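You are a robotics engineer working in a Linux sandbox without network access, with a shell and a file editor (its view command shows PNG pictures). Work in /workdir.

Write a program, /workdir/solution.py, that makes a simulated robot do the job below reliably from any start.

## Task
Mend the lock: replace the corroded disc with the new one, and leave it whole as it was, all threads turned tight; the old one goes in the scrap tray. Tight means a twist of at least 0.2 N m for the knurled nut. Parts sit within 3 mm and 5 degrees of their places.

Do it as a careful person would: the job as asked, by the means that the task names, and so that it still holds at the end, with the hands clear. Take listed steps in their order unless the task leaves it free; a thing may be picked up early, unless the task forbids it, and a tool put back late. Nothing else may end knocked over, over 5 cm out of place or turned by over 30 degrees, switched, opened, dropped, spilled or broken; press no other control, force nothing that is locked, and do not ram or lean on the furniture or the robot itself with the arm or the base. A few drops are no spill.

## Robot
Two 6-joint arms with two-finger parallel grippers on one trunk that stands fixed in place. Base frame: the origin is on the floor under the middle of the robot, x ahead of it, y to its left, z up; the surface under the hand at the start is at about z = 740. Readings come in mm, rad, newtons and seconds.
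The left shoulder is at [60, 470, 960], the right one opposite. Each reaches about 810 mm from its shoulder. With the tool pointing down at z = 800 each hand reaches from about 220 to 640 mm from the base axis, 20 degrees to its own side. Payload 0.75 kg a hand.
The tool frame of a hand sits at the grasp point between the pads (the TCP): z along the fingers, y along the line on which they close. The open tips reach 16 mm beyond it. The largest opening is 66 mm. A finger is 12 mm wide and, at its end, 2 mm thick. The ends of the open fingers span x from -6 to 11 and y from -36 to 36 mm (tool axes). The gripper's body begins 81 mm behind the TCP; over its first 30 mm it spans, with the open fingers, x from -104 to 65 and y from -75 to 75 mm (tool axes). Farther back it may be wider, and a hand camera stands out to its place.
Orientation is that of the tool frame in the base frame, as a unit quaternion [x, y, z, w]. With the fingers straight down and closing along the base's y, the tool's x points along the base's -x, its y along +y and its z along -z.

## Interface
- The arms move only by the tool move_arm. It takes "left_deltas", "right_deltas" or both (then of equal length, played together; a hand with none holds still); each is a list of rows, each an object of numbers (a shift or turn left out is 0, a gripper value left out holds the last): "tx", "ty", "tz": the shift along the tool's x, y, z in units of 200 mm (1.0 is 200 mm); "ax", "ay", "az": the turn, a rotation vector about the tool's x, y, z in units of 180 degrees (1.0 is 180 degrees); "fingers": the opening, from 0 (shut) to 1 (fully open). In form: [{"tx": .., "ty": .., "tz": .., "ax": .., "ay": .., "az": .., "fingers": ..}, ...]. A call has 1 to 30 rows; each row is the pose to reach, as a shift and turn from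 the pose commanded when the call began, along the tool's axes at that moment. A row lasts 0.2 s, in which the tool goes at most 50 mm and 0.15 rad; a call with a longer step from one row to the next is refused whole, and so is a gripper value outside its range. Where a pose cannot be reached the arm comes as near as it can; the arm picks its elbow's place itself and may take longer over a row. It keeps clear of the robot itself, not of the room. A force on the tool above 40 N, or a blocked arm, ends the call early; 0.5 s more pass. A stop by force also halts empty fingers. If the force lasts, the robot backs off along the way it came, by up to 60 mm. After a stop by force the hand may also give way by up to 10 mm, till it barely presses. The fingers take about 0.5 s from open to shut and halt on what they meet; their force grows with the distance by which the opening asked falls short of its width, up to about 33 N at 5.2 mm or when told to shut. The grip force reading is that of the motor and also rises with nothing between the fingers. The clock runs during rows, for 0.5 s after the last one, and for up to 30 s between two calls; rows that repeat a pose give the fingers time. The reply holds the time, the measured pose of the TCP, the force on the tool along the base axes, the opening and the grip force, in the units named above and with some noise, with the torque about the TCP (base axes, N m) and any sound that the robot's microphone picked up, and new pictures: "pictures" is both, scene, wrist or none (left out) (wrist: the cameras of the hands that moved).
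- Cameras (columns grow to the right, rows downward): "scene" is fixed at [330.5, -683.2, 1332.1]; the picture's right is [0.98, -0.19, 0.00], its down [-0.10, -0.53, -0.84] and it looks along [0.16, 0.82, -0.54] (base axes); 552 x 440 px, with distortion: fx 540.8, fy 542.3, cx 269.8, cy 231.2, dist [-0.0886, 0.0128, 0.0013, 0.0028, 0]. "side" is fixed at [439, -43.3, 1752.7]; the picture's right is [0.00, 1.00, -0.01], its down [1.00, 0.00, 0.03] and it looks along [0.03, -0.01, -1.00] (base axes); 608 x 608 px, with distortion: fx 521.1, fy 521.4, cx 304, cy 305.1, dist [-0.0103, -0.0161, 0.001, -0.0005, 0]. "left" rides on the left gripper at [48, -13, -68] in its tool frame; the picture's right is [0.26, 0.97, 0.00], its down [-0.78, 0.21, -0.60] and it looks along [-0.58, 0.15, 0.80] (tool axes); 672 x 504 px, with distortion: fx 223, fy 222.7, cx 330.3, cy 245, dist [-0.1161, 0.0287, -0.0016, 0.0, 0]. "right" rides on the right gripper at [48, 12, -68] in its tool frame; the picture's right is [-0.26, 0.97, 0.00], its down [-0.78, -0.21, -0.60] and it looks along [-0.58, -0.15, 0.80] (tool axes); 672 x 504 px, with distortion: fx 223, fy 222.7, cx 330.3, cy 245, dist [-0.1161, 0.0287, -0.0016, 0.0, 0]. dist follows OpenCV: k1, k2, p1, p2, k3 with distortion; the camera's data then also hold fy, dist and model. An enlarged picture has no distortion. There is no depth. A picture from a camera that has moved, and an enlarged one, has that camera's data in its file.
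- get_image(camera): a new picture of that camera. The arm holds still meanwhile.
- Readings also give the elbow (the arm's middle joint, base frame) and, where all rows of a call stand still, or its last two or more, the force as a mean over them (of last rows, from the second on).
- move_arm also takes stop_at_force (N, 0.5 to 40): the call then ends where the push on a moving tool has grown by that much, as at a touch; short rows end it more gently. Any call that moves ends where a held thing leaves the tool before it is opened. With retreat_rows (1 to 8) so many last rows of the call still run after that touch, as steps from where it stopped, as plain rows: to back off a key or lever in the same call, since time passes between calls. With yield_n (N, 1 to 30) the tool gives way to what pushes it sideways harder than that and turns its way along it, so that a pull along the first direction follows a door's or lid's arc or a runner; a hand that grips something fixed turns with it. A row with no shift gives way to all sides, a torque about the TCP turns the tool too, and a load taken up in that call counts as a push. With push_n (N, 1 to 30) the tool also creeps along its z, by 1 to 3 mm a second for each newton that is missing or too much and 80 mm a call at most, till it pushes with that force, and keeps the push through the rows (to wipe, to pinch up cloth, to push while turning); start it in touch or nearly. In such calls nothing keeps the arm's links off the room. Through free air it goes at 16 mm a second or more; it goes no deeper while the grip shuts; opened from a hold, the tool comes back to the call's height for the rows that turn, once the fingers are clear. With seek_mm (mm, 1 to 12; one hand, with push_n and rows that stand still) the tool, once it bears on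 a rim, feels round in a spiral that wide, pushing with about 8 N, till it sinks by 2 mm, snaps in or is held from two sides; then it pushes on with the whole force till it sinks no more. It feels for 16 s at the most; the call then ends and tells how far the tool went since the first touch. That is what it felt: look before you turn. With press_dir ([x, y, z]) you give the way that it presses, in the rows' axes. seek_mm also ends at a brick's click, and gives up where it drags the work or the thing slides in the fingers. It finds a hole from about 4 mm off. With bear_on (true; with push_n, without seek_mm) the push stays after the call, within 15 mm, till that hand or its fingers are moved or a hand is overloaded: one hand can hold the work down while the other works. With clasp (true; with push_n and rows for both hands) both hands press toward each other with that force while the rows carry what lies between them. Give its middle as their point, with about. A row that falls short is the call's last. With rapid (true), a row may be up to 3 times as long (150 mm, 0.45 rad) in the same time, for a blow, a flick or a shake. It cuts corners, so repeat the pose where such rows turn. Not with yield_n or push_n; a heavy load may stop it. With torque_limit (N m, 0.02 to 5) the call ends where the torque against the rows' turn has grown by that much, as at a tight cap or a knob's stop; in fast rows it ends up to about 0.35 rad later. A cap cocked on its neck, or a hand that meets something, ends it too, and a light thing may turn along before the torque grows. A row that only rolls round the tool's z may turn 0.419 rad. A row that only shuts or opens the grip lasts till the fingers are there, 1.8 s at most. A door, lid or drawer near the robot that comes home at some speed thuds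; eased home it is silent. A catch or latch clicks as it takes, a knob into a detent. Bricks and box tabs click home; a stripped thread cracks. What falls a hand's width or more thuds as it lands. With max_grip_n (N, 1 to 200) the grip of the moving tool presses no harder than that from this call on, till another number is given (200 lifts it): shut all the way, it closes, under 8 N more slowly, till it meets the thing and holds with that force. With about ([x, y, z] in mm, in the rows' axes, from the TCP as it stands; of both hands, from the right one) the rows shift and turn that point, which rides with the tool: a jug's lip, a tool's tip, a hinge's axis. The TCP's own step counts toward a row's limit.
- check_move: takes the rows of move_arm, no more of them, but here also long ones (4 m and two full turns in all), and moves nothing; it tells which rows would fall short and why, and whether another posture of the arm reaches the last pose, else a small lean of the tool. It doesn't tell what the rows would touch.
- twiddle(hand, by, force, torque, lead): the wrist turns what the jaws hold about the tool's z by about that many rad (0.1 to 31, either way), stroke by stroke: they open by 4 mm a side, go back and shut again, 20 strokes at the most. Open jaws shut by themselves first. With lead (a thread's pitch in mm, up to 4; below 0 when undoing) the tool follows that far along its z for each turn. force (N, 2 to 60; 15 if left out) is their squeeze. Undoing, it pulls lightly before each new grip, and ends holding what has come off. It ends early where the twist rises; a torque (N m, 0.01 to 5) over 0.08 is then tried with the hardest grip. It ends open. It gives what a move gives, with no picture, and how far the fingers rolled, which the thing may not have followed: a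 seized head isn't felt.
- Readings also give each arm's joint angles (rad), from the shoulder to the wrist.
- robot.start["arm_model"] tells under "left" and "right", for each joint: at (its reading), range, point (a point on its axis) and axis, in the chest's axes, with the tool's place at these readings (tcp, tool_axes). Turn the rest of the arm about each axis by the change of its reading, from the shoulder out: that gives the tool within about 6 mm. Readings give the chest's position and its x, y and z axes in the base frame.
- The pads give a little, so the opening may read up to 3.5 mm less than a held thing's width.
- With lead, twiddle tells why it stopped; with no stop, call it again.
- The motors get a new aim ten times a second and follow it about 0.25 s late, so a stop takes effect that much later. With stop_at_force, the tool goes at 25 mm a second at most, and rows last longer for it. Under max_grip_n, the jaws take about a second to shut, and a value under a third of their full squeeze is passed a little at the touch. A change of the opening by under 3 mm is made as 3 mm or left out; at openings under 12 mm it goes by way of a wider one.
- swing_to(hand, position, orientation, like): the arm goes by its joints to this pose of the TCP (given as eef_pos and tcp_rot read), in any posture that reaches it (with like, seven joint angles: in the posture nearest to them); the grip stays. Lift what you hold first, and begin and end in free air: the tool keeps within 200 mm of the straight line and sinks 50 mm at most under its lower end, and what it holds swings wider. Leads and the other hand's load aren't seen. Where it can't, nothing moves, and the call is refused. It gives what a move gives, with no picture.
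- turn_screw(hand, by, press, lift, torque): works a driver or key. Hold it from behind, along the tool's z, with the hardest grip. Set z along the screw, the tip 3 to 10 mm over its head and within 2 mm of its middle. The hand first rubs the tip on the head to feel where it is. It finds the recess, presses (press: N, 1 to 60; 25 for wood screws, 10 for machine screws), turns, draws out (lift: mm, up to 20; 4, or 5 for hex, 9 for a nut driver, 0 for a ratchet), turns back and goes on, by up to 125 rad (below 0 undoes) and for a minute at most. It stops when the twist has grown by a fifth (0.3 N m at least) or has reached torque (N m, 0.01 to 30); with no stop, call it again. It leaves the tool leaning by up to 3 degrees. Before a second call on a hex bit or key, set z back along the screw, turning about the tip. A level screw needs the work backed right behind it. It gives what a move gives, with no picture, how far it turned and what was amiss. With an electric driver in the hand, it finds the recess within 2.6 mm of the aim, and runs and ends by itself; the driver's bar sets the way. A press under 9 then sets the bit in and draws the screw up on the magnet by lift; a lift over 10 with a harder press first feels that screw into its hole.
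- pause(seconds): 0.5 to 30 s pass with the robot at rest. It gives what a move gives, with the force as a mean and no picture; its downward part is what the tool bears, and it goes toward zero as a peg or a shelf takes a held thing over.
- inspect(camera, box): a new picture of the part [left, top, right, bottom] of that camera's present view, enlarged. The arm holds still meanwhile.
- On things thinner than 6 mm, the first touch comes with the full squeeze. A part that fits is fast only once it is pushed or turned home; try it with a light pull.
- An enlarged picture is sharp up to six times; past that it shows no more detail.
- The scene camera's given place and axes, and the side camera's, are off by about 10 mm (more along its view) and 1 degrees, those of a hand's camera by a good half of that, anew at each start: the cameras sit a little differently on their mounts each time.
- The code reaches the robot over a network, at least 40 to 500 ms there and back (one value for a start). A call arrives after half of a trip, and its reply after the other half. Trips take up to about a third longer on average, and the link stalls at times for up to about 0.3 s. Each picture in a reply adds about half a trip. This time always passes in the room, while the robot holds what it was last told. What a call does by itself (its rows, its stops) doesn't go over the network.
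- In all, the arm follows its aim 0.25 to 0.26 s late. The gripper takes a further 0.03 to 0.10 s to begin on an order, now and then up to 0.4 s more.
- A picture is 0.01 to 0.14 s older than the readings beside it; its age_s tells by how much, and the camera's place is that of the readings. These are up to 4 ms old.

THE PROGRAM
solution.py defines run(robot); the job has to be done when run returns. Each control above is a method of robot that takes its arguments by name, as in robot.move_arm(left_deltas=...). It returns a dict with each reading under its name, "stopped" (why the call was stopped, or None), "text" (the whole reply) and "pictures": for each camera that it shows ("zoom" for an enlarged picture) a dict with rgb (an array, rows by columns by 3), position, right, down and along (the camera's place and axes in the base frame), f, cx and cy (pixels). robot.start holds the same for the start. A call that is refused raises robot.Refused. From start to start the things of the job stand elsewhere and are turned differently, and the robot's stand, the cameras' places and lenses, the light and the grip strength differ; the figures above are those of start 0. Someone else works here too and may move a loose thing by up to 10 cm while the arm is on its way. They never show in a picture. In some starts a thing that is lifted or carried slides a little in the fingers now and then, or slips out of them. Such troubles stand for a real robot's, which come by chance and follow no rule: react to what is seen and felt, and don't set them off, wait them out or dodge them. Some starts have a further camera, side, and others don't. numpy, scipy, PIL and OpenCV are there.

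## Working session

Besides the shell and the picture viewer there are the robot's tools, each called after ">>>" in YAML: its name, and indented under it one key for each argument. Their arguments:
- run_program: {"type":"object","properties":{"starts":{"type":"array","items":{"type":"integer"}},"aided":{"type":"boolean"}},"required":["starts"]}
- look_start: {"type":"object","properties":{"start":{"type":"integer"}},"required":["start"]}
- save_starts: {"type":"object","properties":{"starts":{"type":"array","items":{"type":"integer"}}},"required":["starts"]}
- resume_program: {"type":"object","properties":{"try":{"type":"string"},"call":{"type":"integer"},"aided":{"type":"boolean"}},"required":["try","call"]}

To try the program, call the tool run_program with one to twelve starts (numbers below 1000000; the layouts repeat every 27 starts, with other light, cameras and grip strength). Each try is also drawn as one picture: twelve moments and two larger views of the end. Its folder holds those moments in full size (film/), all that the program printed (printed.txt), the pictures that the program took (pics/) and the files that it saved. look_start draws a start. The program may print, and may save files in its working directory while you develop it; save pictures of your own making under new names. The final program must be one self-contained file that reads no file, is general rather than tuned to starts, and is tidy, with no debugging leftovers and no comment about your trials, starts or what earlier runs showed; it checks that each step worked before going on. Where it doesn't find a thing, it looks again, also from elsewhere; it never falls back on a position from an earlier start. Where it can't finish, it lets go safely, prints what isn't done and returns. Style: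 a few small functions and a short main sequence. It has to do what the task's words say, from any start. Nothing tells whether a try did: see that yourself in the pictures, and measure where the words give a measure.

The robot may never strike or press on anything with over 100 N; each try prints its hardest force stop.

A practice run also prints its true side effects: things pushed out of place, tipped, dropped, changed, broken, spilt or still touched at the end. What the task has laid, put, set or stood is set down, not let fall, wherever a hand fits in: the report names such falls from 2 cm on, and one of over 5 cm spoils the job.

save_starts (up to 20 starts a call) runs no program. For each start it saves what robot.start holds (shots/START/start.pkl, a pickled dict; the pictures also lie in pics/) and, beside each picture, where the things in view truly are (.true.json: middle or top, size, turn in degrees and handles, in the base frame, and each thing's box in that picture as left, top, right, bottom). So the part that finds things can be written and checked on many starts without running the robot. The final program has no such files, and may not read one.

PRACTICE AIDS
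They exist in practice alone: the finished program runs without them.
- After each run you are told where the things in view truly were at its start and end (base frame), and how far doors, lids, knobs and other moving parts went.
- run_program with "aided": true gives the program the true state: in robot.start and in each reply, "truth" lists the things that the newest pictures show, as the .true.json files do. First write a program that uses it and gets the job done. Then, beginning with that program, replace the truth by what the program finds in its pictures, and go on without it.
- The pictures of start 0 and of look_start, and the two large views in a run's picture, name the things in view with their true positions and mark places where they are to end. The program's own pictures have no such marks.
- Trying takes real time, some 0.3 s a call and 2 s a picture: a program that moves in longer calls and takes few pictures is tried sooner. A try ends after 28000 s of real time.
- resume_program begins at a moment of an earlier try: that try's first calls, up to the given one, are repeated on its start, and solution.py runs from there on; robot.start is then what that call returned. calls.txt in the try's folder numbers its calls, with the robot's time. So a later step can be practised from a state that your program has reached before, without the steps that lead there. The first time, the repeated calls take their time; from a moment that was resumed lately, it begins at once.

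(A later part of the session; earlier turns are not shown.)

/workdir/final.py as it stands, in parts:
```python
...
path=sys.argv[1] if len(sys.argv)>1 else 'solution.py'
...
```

>>> run_program:
  starts: [563,564,565,566,567,568,569,570,571,572,573,574]
  aided: false

```text
start 563: the program ran to its end; ended at 1183 s after 691 calls; force stops 0; side effects: none; picture: runs/051_start563/film.png
truly, at the start (base frame, mm): disc middle [348.0, 11.0, 746.0], turned -144.0 degrees; lock cover middle [467.0, 72.0, 781.0], turned -90.0 degrees; knurled nut middle [467.0, -2.0, 797.0], turned -90.0 degrees; lock knob middle [467.0, 144.0, 799.0], turned -90.0 degrees; lock knob middle [467.0, 98.0, 799.0], turned -90.0 degrees; lock knob middle [467.0, 53.0, 799.0], turned -90.0 degrees; scrap top [444.0, 331.0, 744.0], turned -96.0 degrees; scrap tray middle [444.0, 331.0, 751.0], turned -96.0 degrees; leaflet middle [736.0, 174.0, 873.0], turned -70.0 degrees
truly, at the end (base frame, mm): disc middle [467.0, 145.0, 779.0], turned -90.0 degrees; disc middle [467.0, 98.0, 779.0], turned -90.0 degrees; disc middle [467.0, 53.0, 779.0], turned -90.0 degrees; lock cover middle [467.0, 72.0, 781.0], turned -90.0 degrees; knurled nut middle [467.0, -2.0, 797.0], turned 61.0 degrees; lock knob middle [467.0, 145.0, 799.0], turned -90.0 degrees; lock knob middle [467.0, 99.0, 799.0], turned -90.0 degrees; lock knob middle [467.0, 52.0, 799.0], turned -89.0 degrees; corroded disc middle [444.0, 329.0, 750.0], turned -47.0 degrees; scrap top [444.0, 330.0, 744.0], turned -96.0 degrees; scrap tray middle [444.0, 330.0, 751.0], turned -96.0 degrees
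The lock is mended.

start 564: the program ran to its end; ended at 1185 s after 638 calls; force stops 0; side effects: none; picture: runs/051_start564/film.png
truly, at the start (base frame, mm): disc middle [549.0, -296.0, 746.0], turned 173.0 degrees; lock cover middle [467.0, 22.0, 781.0], turned -90.0 degrees; knurled nut middle [467.0, -52.0, 797.0], turned -90.0 degrees; lock knob middle [467.0, 95.0, 799.0], turned -90.0 degrees; lock knob middle [467.0, 49.0, 799.0], turned -90.0 degrees; lock knob middle [467.0, 3.0, 799.0], turned -90.0 degrees; scrap top [372.0, 247.0, 744.0], turned -88.0 degrees; scrap tray middle [372.0, 247.0, 751.0], turned -88.0 degrees
truly, at the end (base frame, mm): disc middle [467.0, 95.0, 779.0], turned -90.0 degrees; disc middle [467.0, 48.0, 779.0], turned -90.0 degrees; disc middle [467.0, 3.0, 779.0], turned -90.0 degrees; lock cover middle [467.0, 22.0, 781.0], turned -90.0 degrees; knurled nut middle [467.0, -52.0, 797.0], turned 63.0 degrees; lock knob middle [467.0, 95.0, 799.0], turned -90.0 degrees; lock knob middle [467.0, 48.0, 799.0], turned -88.0 degrees; lock knob middle [467.0, 2.0, 799.0], turned -90.0 degrees; corroded disc middle [374.0, 246.0, 750.0], turned -109.0 degrees; scrap top [372.0, 246.0, 744.0], turned -88.0 degrees; scrap tray middle [372.0, 246.0, 751.0], turned -88.0 degrees
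The lock is mended.

start 565: the program ran to its end; ended at 1162 s after 647 calls; force stops 0; side effects: none; picture: runs/051_start565/film.png
truly, at the start (base frame, mm): disc middle [434.0, -165.0, 746.0], turned -76.0 degrees; lock cover middle [467.0, 23.0, 781.0], turned -90.0 degrees; knurled nut middle [467.0, -51.0, 797.0], turned -90.0 degrees; lock knob middle [467.0, 95.0, 799.0], turned -90.0 degrees; lock knob middle [467.0, 49.0, 799.0], turned -90.0 degrees; lock knob middle [467.0, 3.0, 799.0], turned -90.0 degrees; scrap top [445.0, 341.0, 744.0], turned -53.0 degrees; scrap tray middle [445.0, 341.0, 751.0], turned -53.0 degrees
truly, at the end (base frame, mm): disc middle [467.0, 48.0, 779.0], turned -90.0 degrees; lock cover middle [466.0, 23.0, 781.0], turned -90.0 degrees; knurled nut middle [467.0, -51.0, 797.0], turned 73.0 degrees; lock knob middle [467.0, 95.0, 799.0], turned -89.0 degrees; lock knob middle [467.0, 49.0, 799.0], turned -87.0 degrees; lock knob middle [467.0, 3.0, 799.0], turned -88.0 degrees; corroded disc middle [449.0, 340.0, 750.0], turned -81.0 degrees; scrap top [445.0, 341.0, 744.0], turned -53.0 degrees; scrap tray middle [445.0, 341.0, 751.0], turned -53.0 degrees
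The lock is mended.

start 566: the program ran to its end; ended at 1175 s after 640 calls; force stops 0; side effects: none; picture: runs/051_start566/film.png
truly, at the start (base frame, mm): disc middle [394.0, -158.0, 746.0], turned -168.0 degrees; lock cover middle [467.0, 22.0, 781.0], turned -90.0 degrees; knurled nut middle [467.0, -52.0, 797.0], turned -90.0 degrees; lock knob middle [467.0, 95.0, 799.0], turned -90.0 degrees; lock knob middle [467.0, 49.0, 799.0], turned -90.0 degrees; lock knob middle [467.0, 3.0, 799.0], turned -90.0 degrees; scrap top [359.0, 263.0, 744.0], turned -102.0 degrees; scrap tray middle [359.0, 263.0, 751.0], turned -102.0 degrees; leaflet middle [752.0, 137.0, 873.0], turned -76.0 degrees
truly, at the end (base frame, mm): disc middle [467.0, 95.0, 779.0], turned -90.0 degrees; disc middle [467.0, 49.0, 779.0], turned -90.0 degrees; disc middle [467.0, 3.0, 779.0], turned -90.0 degrees; lock cover middle [466.0, 23.0, 781.0], turned -90.0 degrees; knurled nut middle [467.0, -52.0, 797.0], turned 74.0 degrees; lock knob middle [467.0, 94.0, 799.0], turned -89.0 degrees; lock knob middle [467.0, 48.0, 799.0], turned -89.0 degrees; lock knob middle [467.0, 2.0, 799.0], turned -89.0 degrees; corroded disc middle [359.0, 259.0, 750.0], turned -101.0 degrees; scrap top [359.0, 262.0, 744.0], turned -102.0 degrees; scrap tray middle [359.0, 262.0, 751.0], turned -102.0 degrees
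The lock is mended.

start 567: the program ran to its end; ended at 1120 s after 632 calls; force stops 0; side effects: none; picture: runs/051_start567/film.png
truly, at the start (base frame, mm): disc middle [322.0, 194.0, 746.0], turned -169.0 degrees; lock cover middle [467.0, 22.0, 781.0], turned -90.0 degrees; knurled nut middle [467.0, -52.0, 797.0], turned -90.0 degrees; lock knob middle [467.0, 95.0, 799.0], turned -90.0 degrees; lock knob middle [467.0, 49.0, 799.0], turned -90.0 degrees; lock knob middle [467.0, 3.0, 799.0], turned -90.0 degrees; scrap top [553.0, 272.0, 744.0], turned -88.0 degrees; scrap tray middle [553.0, 272.0, 751.0], turned -88.0 degrees; leaflet middle [678.0, -100.0, 873.0], turned -75.0 degrees
truly, at the end (base frame, mm): disc middle [467.0, 95.0, 779.0], turned -90.0 degrees; disc middle [467.0, 48.0, 779.0], turned -90.0 degrees; disc middle [467.0, 3.0, 779.0], turned -90.0 degrees; lock cover middle [468.0, 22.0, 781.0], turned -90.0 degrees; knurled nut middle [467.0, -52.0, 797.0], turned 73.0 degrees; lock knob middle [467.0, 94.0, 799.0], turned -89.0 degrees; lock knob middle [467.0, 49.0, 799.0], turned -90.0 degrees; lock knob middle [467.0, 3.0, 799.0], turned -88.0 degrees; corroded disc middle [556.0, 270.0, 750.0], turned -49.0 degrees; scrap top [553.0, 272.0, 744.0], turned -88.0 degrees; scrap tray middle [553.0, 272.0, 751.0], turned -88.0 degrees
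The lock is mended.

start 568: the program ran to its end; ended at 1313 s after 771 calls; force stops 0; side effects: none; picture: runs/051_start568/film.png
truly, at the start (base frame, mm): disc middle [277.0, -110.0, 746.0], turned -108.0 degrees; lock cover middle [467.0, 72.0, 781.0], turned -90.0 degrees; knurled nut middle [467.0, -2.0, 797.0], turned -90.0 degrees; lock knob middle [467.0, 144.0, 799.0], turned -90.0 degrees; lock knob middle [467.0, 98.0, 799.0], turned -90.0 degrees; lock knob middle [467.0, 53.0, 799.0], turned -90.0 degrees; scrap top [411.0, 363.0, 744.0], turned -109.0 degrees; scrap tray middle [411.0, 363.0, 751.0], turned -109.0 degrees
truly, at the end (base frame, mm): disc middle [467.0, 99.0, 779.0], turned -90.0 degrees; disc middle [467.0, 53.0, 779.0], turned -90.0 degrees; lock cover middle [467.0, 72.0, 781.0], turned -90.0 degrees; knurled nut middle [467.0, -2.0, 797.0], turned -3.0 degrees; lock knob middle [467.0, 144.0, 799.0], turned -89.0 degrees; lock knob middle [467.0, 98.0, 799.0], turned -89.0 degrees; lock knob middle [467.0, 52.0, 799.0], turned -89.0 degrees; corroded disc middle [416.0, 367.0, 750.0], turned -35.0 degrees; scrap top [411.0, 363.0, 744.0], turned -109.0 degrees; scrap tray middle [411.0, 363.0, 751.0], turned -109.0 degrees
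The lock is mended.

start 569: the program ran to its end; ended at 1067 s after 617 calls; force stops 0; side effects: none; picture: runs/051_start569/film.png
truly, at the start (base frame, mm): disc middle [517.0, -255.0, 746.0], turned 178.0 degrees; lock cover middle [467.0, 22.0, 781.0], turned -90.0 degrees; knurled nut middle [467.0, -52.0, 797.0], turned -90.0 degrees; lock knob middle [467.0, 95.0, 799.0], turned -90.0 degrees; lock knob middle [467.0, 49.0, 799.0], turned -90.0 degrees; lock knob middle [467.0, 3.0, 799.0], turned -90.0 degrees; scrap top [388.0, 233.0, 744.0], turned -61.0 degrees; scrap tray middle [388.0, 233.0, 751.0], turned -61.0 degrees
truly, at the end (base frame, mm): disc middle [467.0, 95.0, 779.0], turned -90.0 degrees; disc middle [467.0, 49.0, 779.0], turned -90.0 degrees; disc middle [467.0, 3.0, 779.0], turned -90.0 degrees; lock cover middle [467.0, 22.0, 781.0], turned -90.0 degrees; knurled nut middle [467.0, -52.0, 797.0], turned 80.0 degrees; lock knob middle [467.0, 94.0, 799.0], turned -90.0 degrees; lock knob middle [467.0, 48.0, 799.0], turned -90.0 degrees; lock knob middle [467.0, 2.0, 799.0], turned -91.0 degrees; corroded disc middle [389.0, 233.0, 750.0], turned -81.0 degrees; scrap top [388.0, 233.0, 744.0], turned -61.0 degrees; scrap tray middle [388.0, 233.0, 751.0], turned -61.0 degrees
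The lock is mended.

start 570: the program ran to its end; ended at 1131 s after 673 calls; force stops 0; side effects: none; picture: runs/051_start570/film.png
truly, at the start (base frame, mm): disc middle [401.0, -229.0, 746.0], turned 157.0 degrees; lock cover middle [467.0, 22.0, 781.0], turned -90.0 degrees; knurled nut middle [467.0, -52.0, 797.0], turned -90.0 degrees; lock knob middle [467.0, 95.0, 799.0], turned -90.0 degrees; lock knob middle [467.0, 49.0, 799.0], turned -90.0 degrees; lock knob middle [467.0, 3.0, 799.0], turned -90.0 degrees; scrap top [512.0, 274.0, 744.0], turned -52.0 degrees; scrap tray middle [512.0, 274.0, 751.0], turned -52.0 degrees
truly, at the end (base frame, mm): disc middle [467.0, 48.0, 779.0], turned -89.0 degrees; lock cover middle [467.0, 22.0, 781.0], turned -90.0 degrees; knurled nut middle [467.0, -52.0, 797.0], turned 72.0 degrees; lock knob middle [467.0, 94.0, 799.0], turned -90.0 degrees; lock knob middle [467.0, 48.0, 799.0], turned -88.0 degrees; lock knob middle [467.0, 2.0, 799.0], turned -89.0 degrees; corroded disc middle [517.0, 277.0, 750.0], turned -40.0 degrees; scrap top [512.0, 274.0, 744.0], turned -52.0 degrees; scrap tray middle [512.0, 274.0, 751.0], turned -52.0 degrees
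The lock is mended.

start 571: the program ran to its end; ended at 1199 s after 627 calls; force stops 0; side effects: none; picture: runs/051_start571/film.png
truly, at the start (base frame, mm): disc middle [294.0, -137.0, 746.0], turned -87.0 degrees; lock cover middle [467.0, 23.0, 781.0], turned -90.0 degrees; knurled nut middle [467.0, -51.0, 797.0], turned -90.0 degrees; lock knob middle [467.0, 95.0, 799.0], turned -90.0 degrees; lock knob middle [467.0, 49.0, 799.0], turned -90.0 degrees; lock knob middle [467.0, 3.0, 799.0], turned -90.0 degrees; scrap top [474.0, 342.0, 744.0], turned -120.0 degrees; scrap tray middle [474.0, 342.0, 751.0], turned -120.0 degrees
truly, at the end (base frame, mm): disc middle [467.0, 48.0, 779.0], turned -90.0 degrees; lock cover middle [468.0, 22.0, 781.0], turned -90.0 degrees; knurled nut middle [467.0, -51.0, 797.0], turned 74.0 degrees; lock knob middle [467.0, 95.0, 799.0], turned -90.0 degrees; lock knob middle [467.0, 49.0, 799.0], turned -90.0 degrees; lock knob middle [467.0, 3.0, 799.0], turned -89.0 degrees; corroded disc middle [481.0, 342.0, 750.0], turned -57.0 degrees; scrap top [474.0, 342.0, 744.0], turned -120.0 degrees; scrap tray middle [474.0, 342.0, 751.0], turned -120.0 degrees
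The lock is mended.

start 572: the program ran to its end; ended at 1364 s after 790 calls; force stops 0; side effects: none; picture: runs/051_start572/film.png
truly, at the start (base frame, mm): disc middle [553.0, 17.0, 746.0], turned -146.0 degrees; lock cover middle [467.0, 23.0, 781.0], turned -90.0 degrees; knurled nut middle [467.0, -51.0, 797.0], turned -90.0 degrees; lock knob middle [467.0, 95.0, 799.0], turned -90.0 degrees; lock knob middle [467.0, 49.0, 799.0], turned -90.0 degrees; lock knob middle [467.0, 3.0, 799.0], turned -90.0 degrees; scrap top [411.0, 283.0, 744.0], turned -126.0 degrees; scrap tray middle [411.0, 283.0, 751.0], turned -126.0 degrees
truly, at the end (base frame, mm): disc middle [467.0, 49.0, 779.0], turned -91.0 degrees; lock cover middle [466.0, 23.0, 781.0], turned -90.0 degrees; knurled nut middle [467.0, -51.0, 797.0], turned 19.0 degrees; lock knob middle [467.0, 95.0, 799.0], turned -90.0 degrees; lock knob middle [467.0, 49.0, 799.0], turned -88.0 degrees; lock knob middle [467.0, 3.0, 799.0], turned -88.0 degrees; corroded disc middle [411.0, 280.0, 750.0], turned -77.0 degrees; scrap top [411.0, 283.0, 744.0], turned -126.0 degrees; scrap tray middle [411.0, 283.0, 751.0], turned -126.0 degrees
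The lock is mended.

start 573: the program ran to its end; ended at 1414 s after 693 calls; force stops 0; side effects: none; picture: runs/051_start573/film.png
truly, at the start (base frame, mm): disc middle [329.0, -19.0, 746.0], turned -92.0 degrees; lock cover middle [467.0, 73.0, 781.0], turned -90.0 degrees; knurled nut middle [467.0, -1.0, 797.0], turned -90.0 degrees; lock knob middle [467.0, 145.0, 799.0], turned -90.0 degrees; lock knob middle [467.0, 99.0, 799.0], turned -90.0 degrees; lock knob middle [467.0, 53.0, 799.0], turned -90.0 degrees; scrap top [413.0, 360.0, 744.0], turned -115.0 degrees; scrap tray middle [413.0, 360.0, 751.0], turned -115.0 degrees
truly, at the end (base frame, mm): disc middle [467.0, 98.0, 779.0], turned -90.0 degrees; lock cover middle [467.0, 73.0, 781.0], turned -90.0 degrees; knurled nut middle [467.0, -1.0, 797.0], turned 50.0 degrees; lock knob middle [467.0, 145.0, 799.0], turned -89.0 degrees; lock knob middle [467.0, 99.0, 799.0], turned -89.0 degrees; lock knob middle [467.0, 53.0, 799.0], turned -88.0 degrees; corroded disc middle [414.0, 359.0, 750.0], turned -66.0 degrees; scrap top [413.0, 360.0, 744.0], turned -115.0 degrees; scrap tray middle [413.0, 360.0, 751.0], turned -115.0 degrees
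The lock is mended.

start 574: the program ran to its end; ended at 1258 s after 650 calls; force stops 0; side effects: none; picture: runs/051_start574/film.png
truly, at the start (base frame, mm): disc middle [458.0, -182.0, 746.0], turned -117.0 degrees; lock cover middle [467.0, 23.0, 781.0], turned -90.0 degrees; knurled nut middle [467.0, -51.0, 797.0], turned -90.0 degrees; lock knob middle [467.0, 95.0, 799.0], turned -90.0 degrees; lock knob middle [467.0, 49.0, 799.0], turned -90.0 degrees; lock knob middle [467.0, 3.0, 799.0], turned -90.0 degrees; scrap top [440.0, 276.0, 744.0], turned -55.0 degrees; scrap tray middle [440.0, 276.0, 751.0], turned -55.0 degrees; leaflet middle [750.0, 50.0, 873.0], turned -94.0 degrees
truly, at the end (base frame, mm): lock cover middle [467.0, 23.0, 781.0], turned -90.0 degrees; knurled nut middle [467.0, -51.0, 797.0], turned 75.0 degrees; lock knob middle [467.0, 95.0, 799.0], turned -91.0 degrees; lock knob middle [467.0, 49.0, 799.0], turned -88.0 degrees; lock knob middle [467.0, 3.0, 799.0], turned -88.0 degrees; corroded disc middle [445.0, 274.0, 750.0], turned -75.0 degrees; scrap top [441.0, 276.0, 744.0], turned -55.0 degrees; scrap tray middle [441.0, 276.0, 751.0], turned -55.0 degrees
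The lock is mended.
```

```bash
cd /workdir && md5sum solution.py bak/final_051.py && ls runs/051_start574 runs/051_start574/film && python3 - <<'E'
import cv2,glob,numpy as np
ims=[]
for s in range(563,575):
    im=cv2.imread(sorted(glob.glob(f'runs/051_start{s}/film/*'))[11]); im=cv2.resize(im,(480,383),interpolation=cv2.INTER_AREA)
    cv2.putText(im,str(s),(5,22),0,0.8,(255,0,255),2); ims.append(im)
cv2.imwrite('v/b.png',np.vstack([np.hstack(ims[i:i+4]) for i in (0,4,8)]))
E
for s in $(seq 563 574); do echo "$s get_image $(grep -c get_image runs/051_start$s/calls.txt) inspect $(grep -c inspect runs/051_start$s/calls.txt) other: $(cut -d' ' -f4- runs/051_start$s/calls.txt | sort -u | tr '\n' ';') | $(cat runs/051_start$s/printed.txt)"; done
```

```text
f4870021338f686b08dd32a7571227a1  solution.py
f4870021338f686b08dd32a7571227a1  bak/final_051.py
runs/051_start574:
calls.txt
film
film.png
pics
printed.txt
solution.py

runs/051_start574/film:
00_0s.png
01_39s.png
02_87s.png
03_124s.png
04_201s.png
05_287s.png
06_447s.png
07_618s.png
08_779s.png
09_912s.png
10_1128s.png
11_1258s.png
563 get_image 11 inspect 99 other: get_image;inspect;move_arm;swing_to; | The lock is mended.
564 get_image 12 inspect 100 other: get_image;inspect;move_arm;swing_to; | The lock is mended.
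565 get_image 12 inspect 102 other: get_image;inspect;move_arm;swing_to; | The lock is mended.
566 get_image 12 inspect 106 other: get_image;inspect;move_arm;swing_to; | The lock is mended.
567 get_image 11 inspect 109 other: get_image;inspect;move_arm;swing_to; | The lock is mended.
568 get_image 14 inspect 107 other: get_image;inspect;move_arm;swing_to; | The lock is mended.
569 get_image 12 inspect 103 other: get_image;inspect;move_arm;swing_to; | The lock is mended.
570 get_image 14 inspect 116 other: get_image;inspect;move_arm;swing_to; | The lock is mended.
571 get_image 12 inspect 107 other: get_image;inspect;move_arm;swing_to; | The lock is mended.
572 get_image 21 inspect 145 other: get_image;inspect;move_arm;swing_to; | The lock is mended.
573 get_image 11 inspect 102 other: get_image;inspect;move_arm;swing_to; | The lock is mended.
574 get_image 13 inspect 104 other: get_image;inspect;move_arm;swing_to; | The lock is mended.
```

View /workdir/v/b.png

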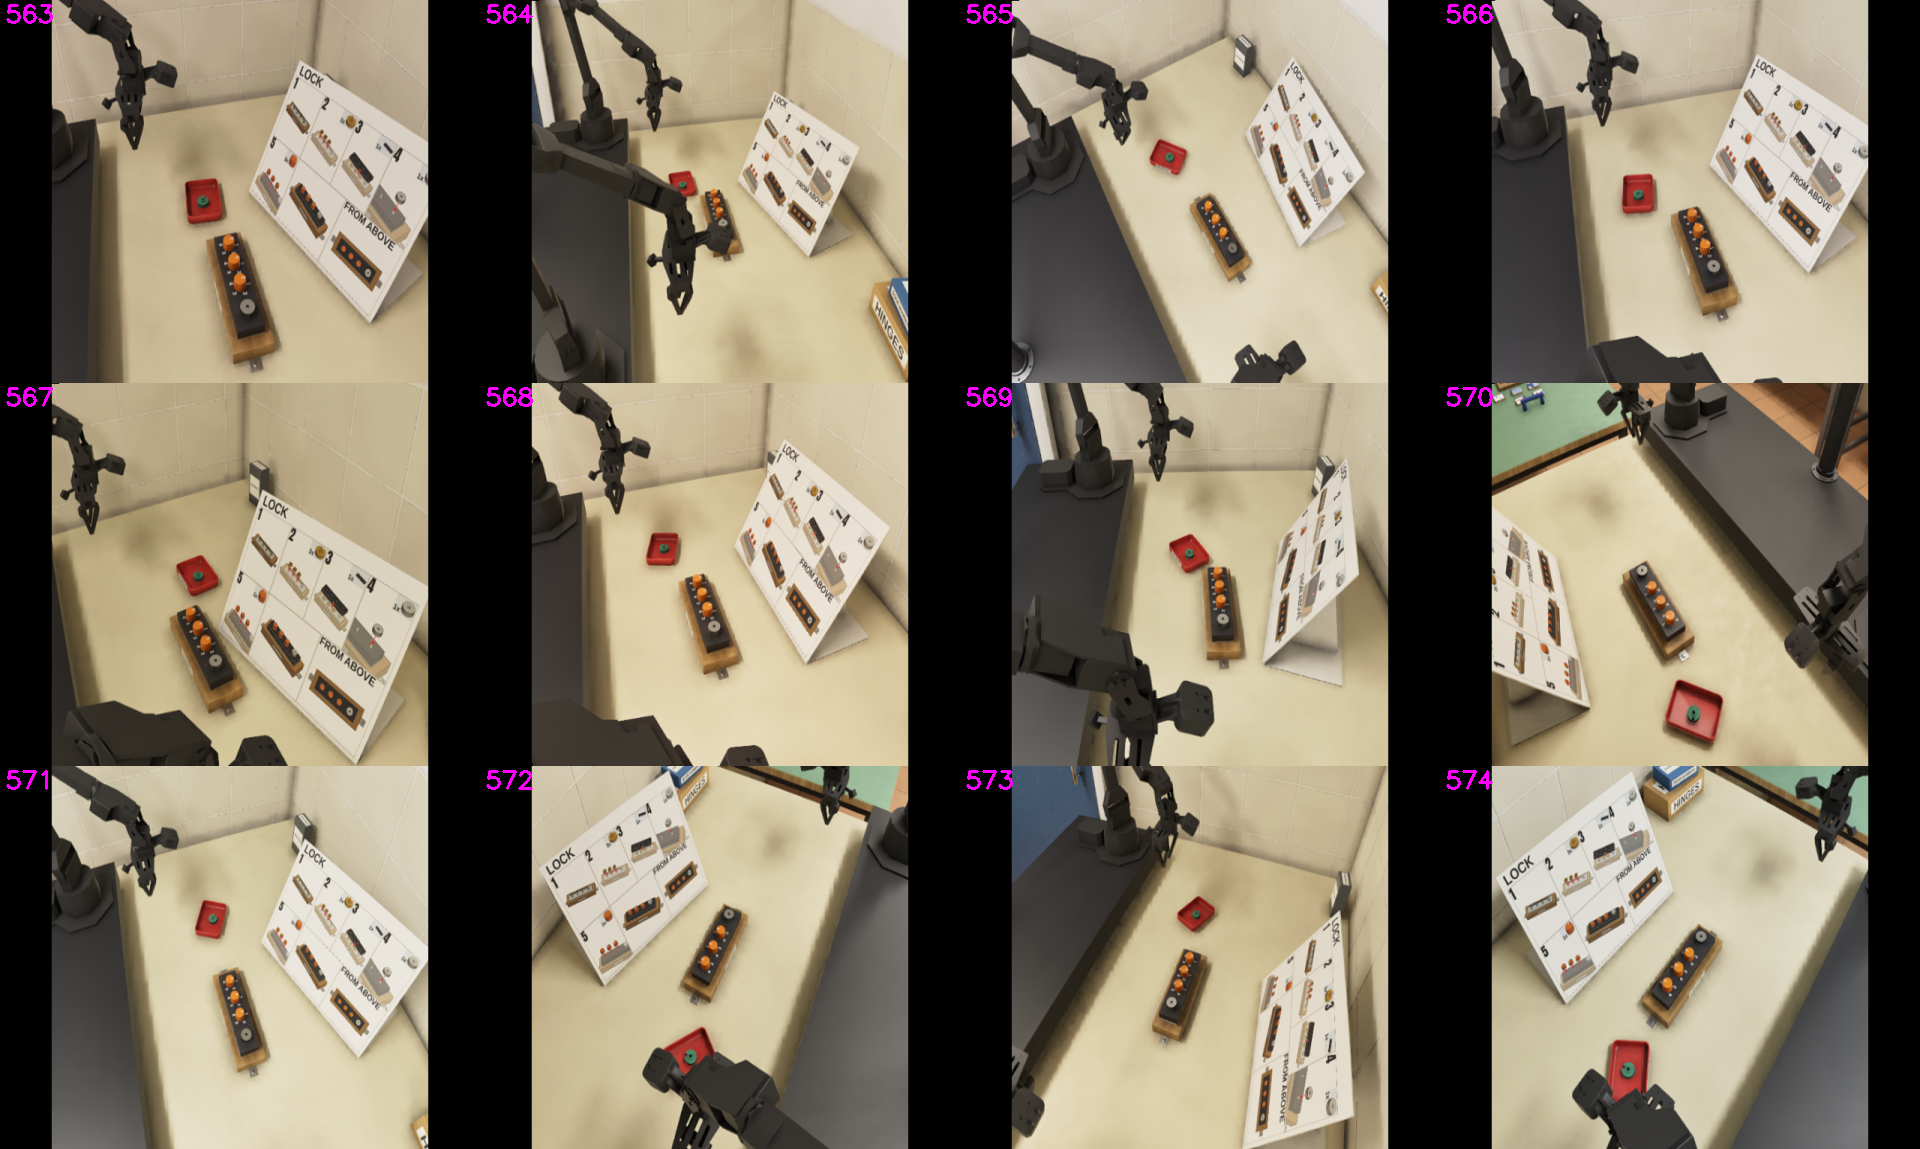

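View /workdir/runs/051_start574/film.png

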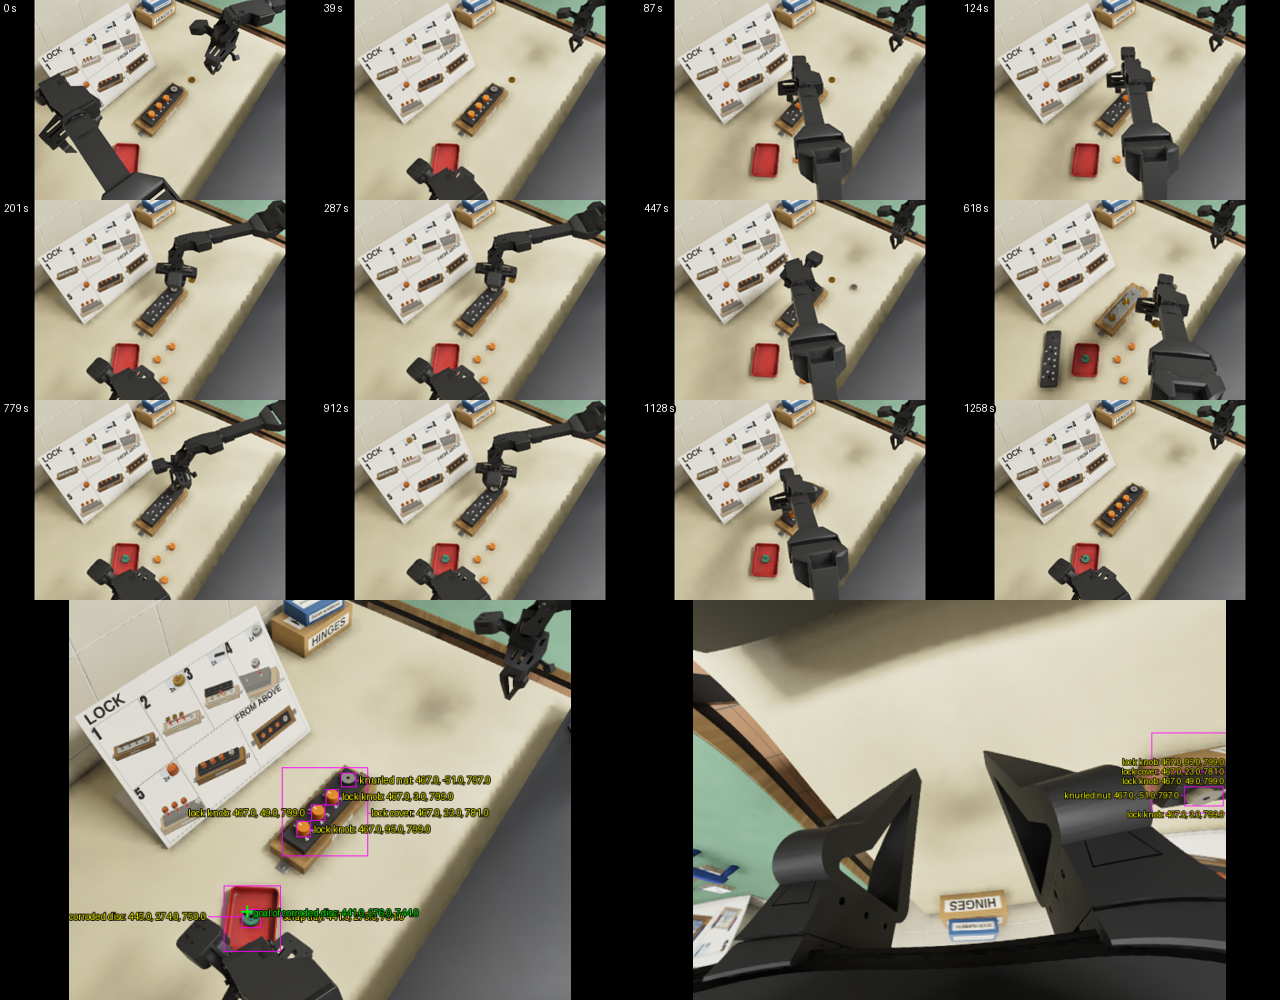

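```bash
cd /workdir && cat > an75.py <<'E'
import cv2,glob,numpy as np,sys,os
def sheet(s,out,lo=0,hi=999,n=14,w=140):
    F=[f for f in sorted(glob.glob(f'runs/051_start{s}/pics/*.png'),key=lambda f:int(os.path.basename(f).split('_')[0])) if '/000_' not in f][lo:hi]
    ims=[]
    for k,f in enumerate(F):
        im=cv2.resize(cv2.imread(f),(w,w*3//4),interpolation=cv2.INTER_AREA); cv2.putText(im,str(k+lo),(2,13),0,0.45,(255,0,255),1); ims.append(im)
    while len(ims)%n: ims.append(ims[0]*0)
    cv2.imwrite(out,np.vstack([np.hstack(ims[i:i+n]) for i in range(0,len(ims),n)]))
sheet(572,'v/a.png'); sheet(568,'v/b.png'); sheet(570,'v/c.png'); sheet(574,'v/d.png',50,74,6,300)
E
python3 an75.py
```

```text
(no output)
```

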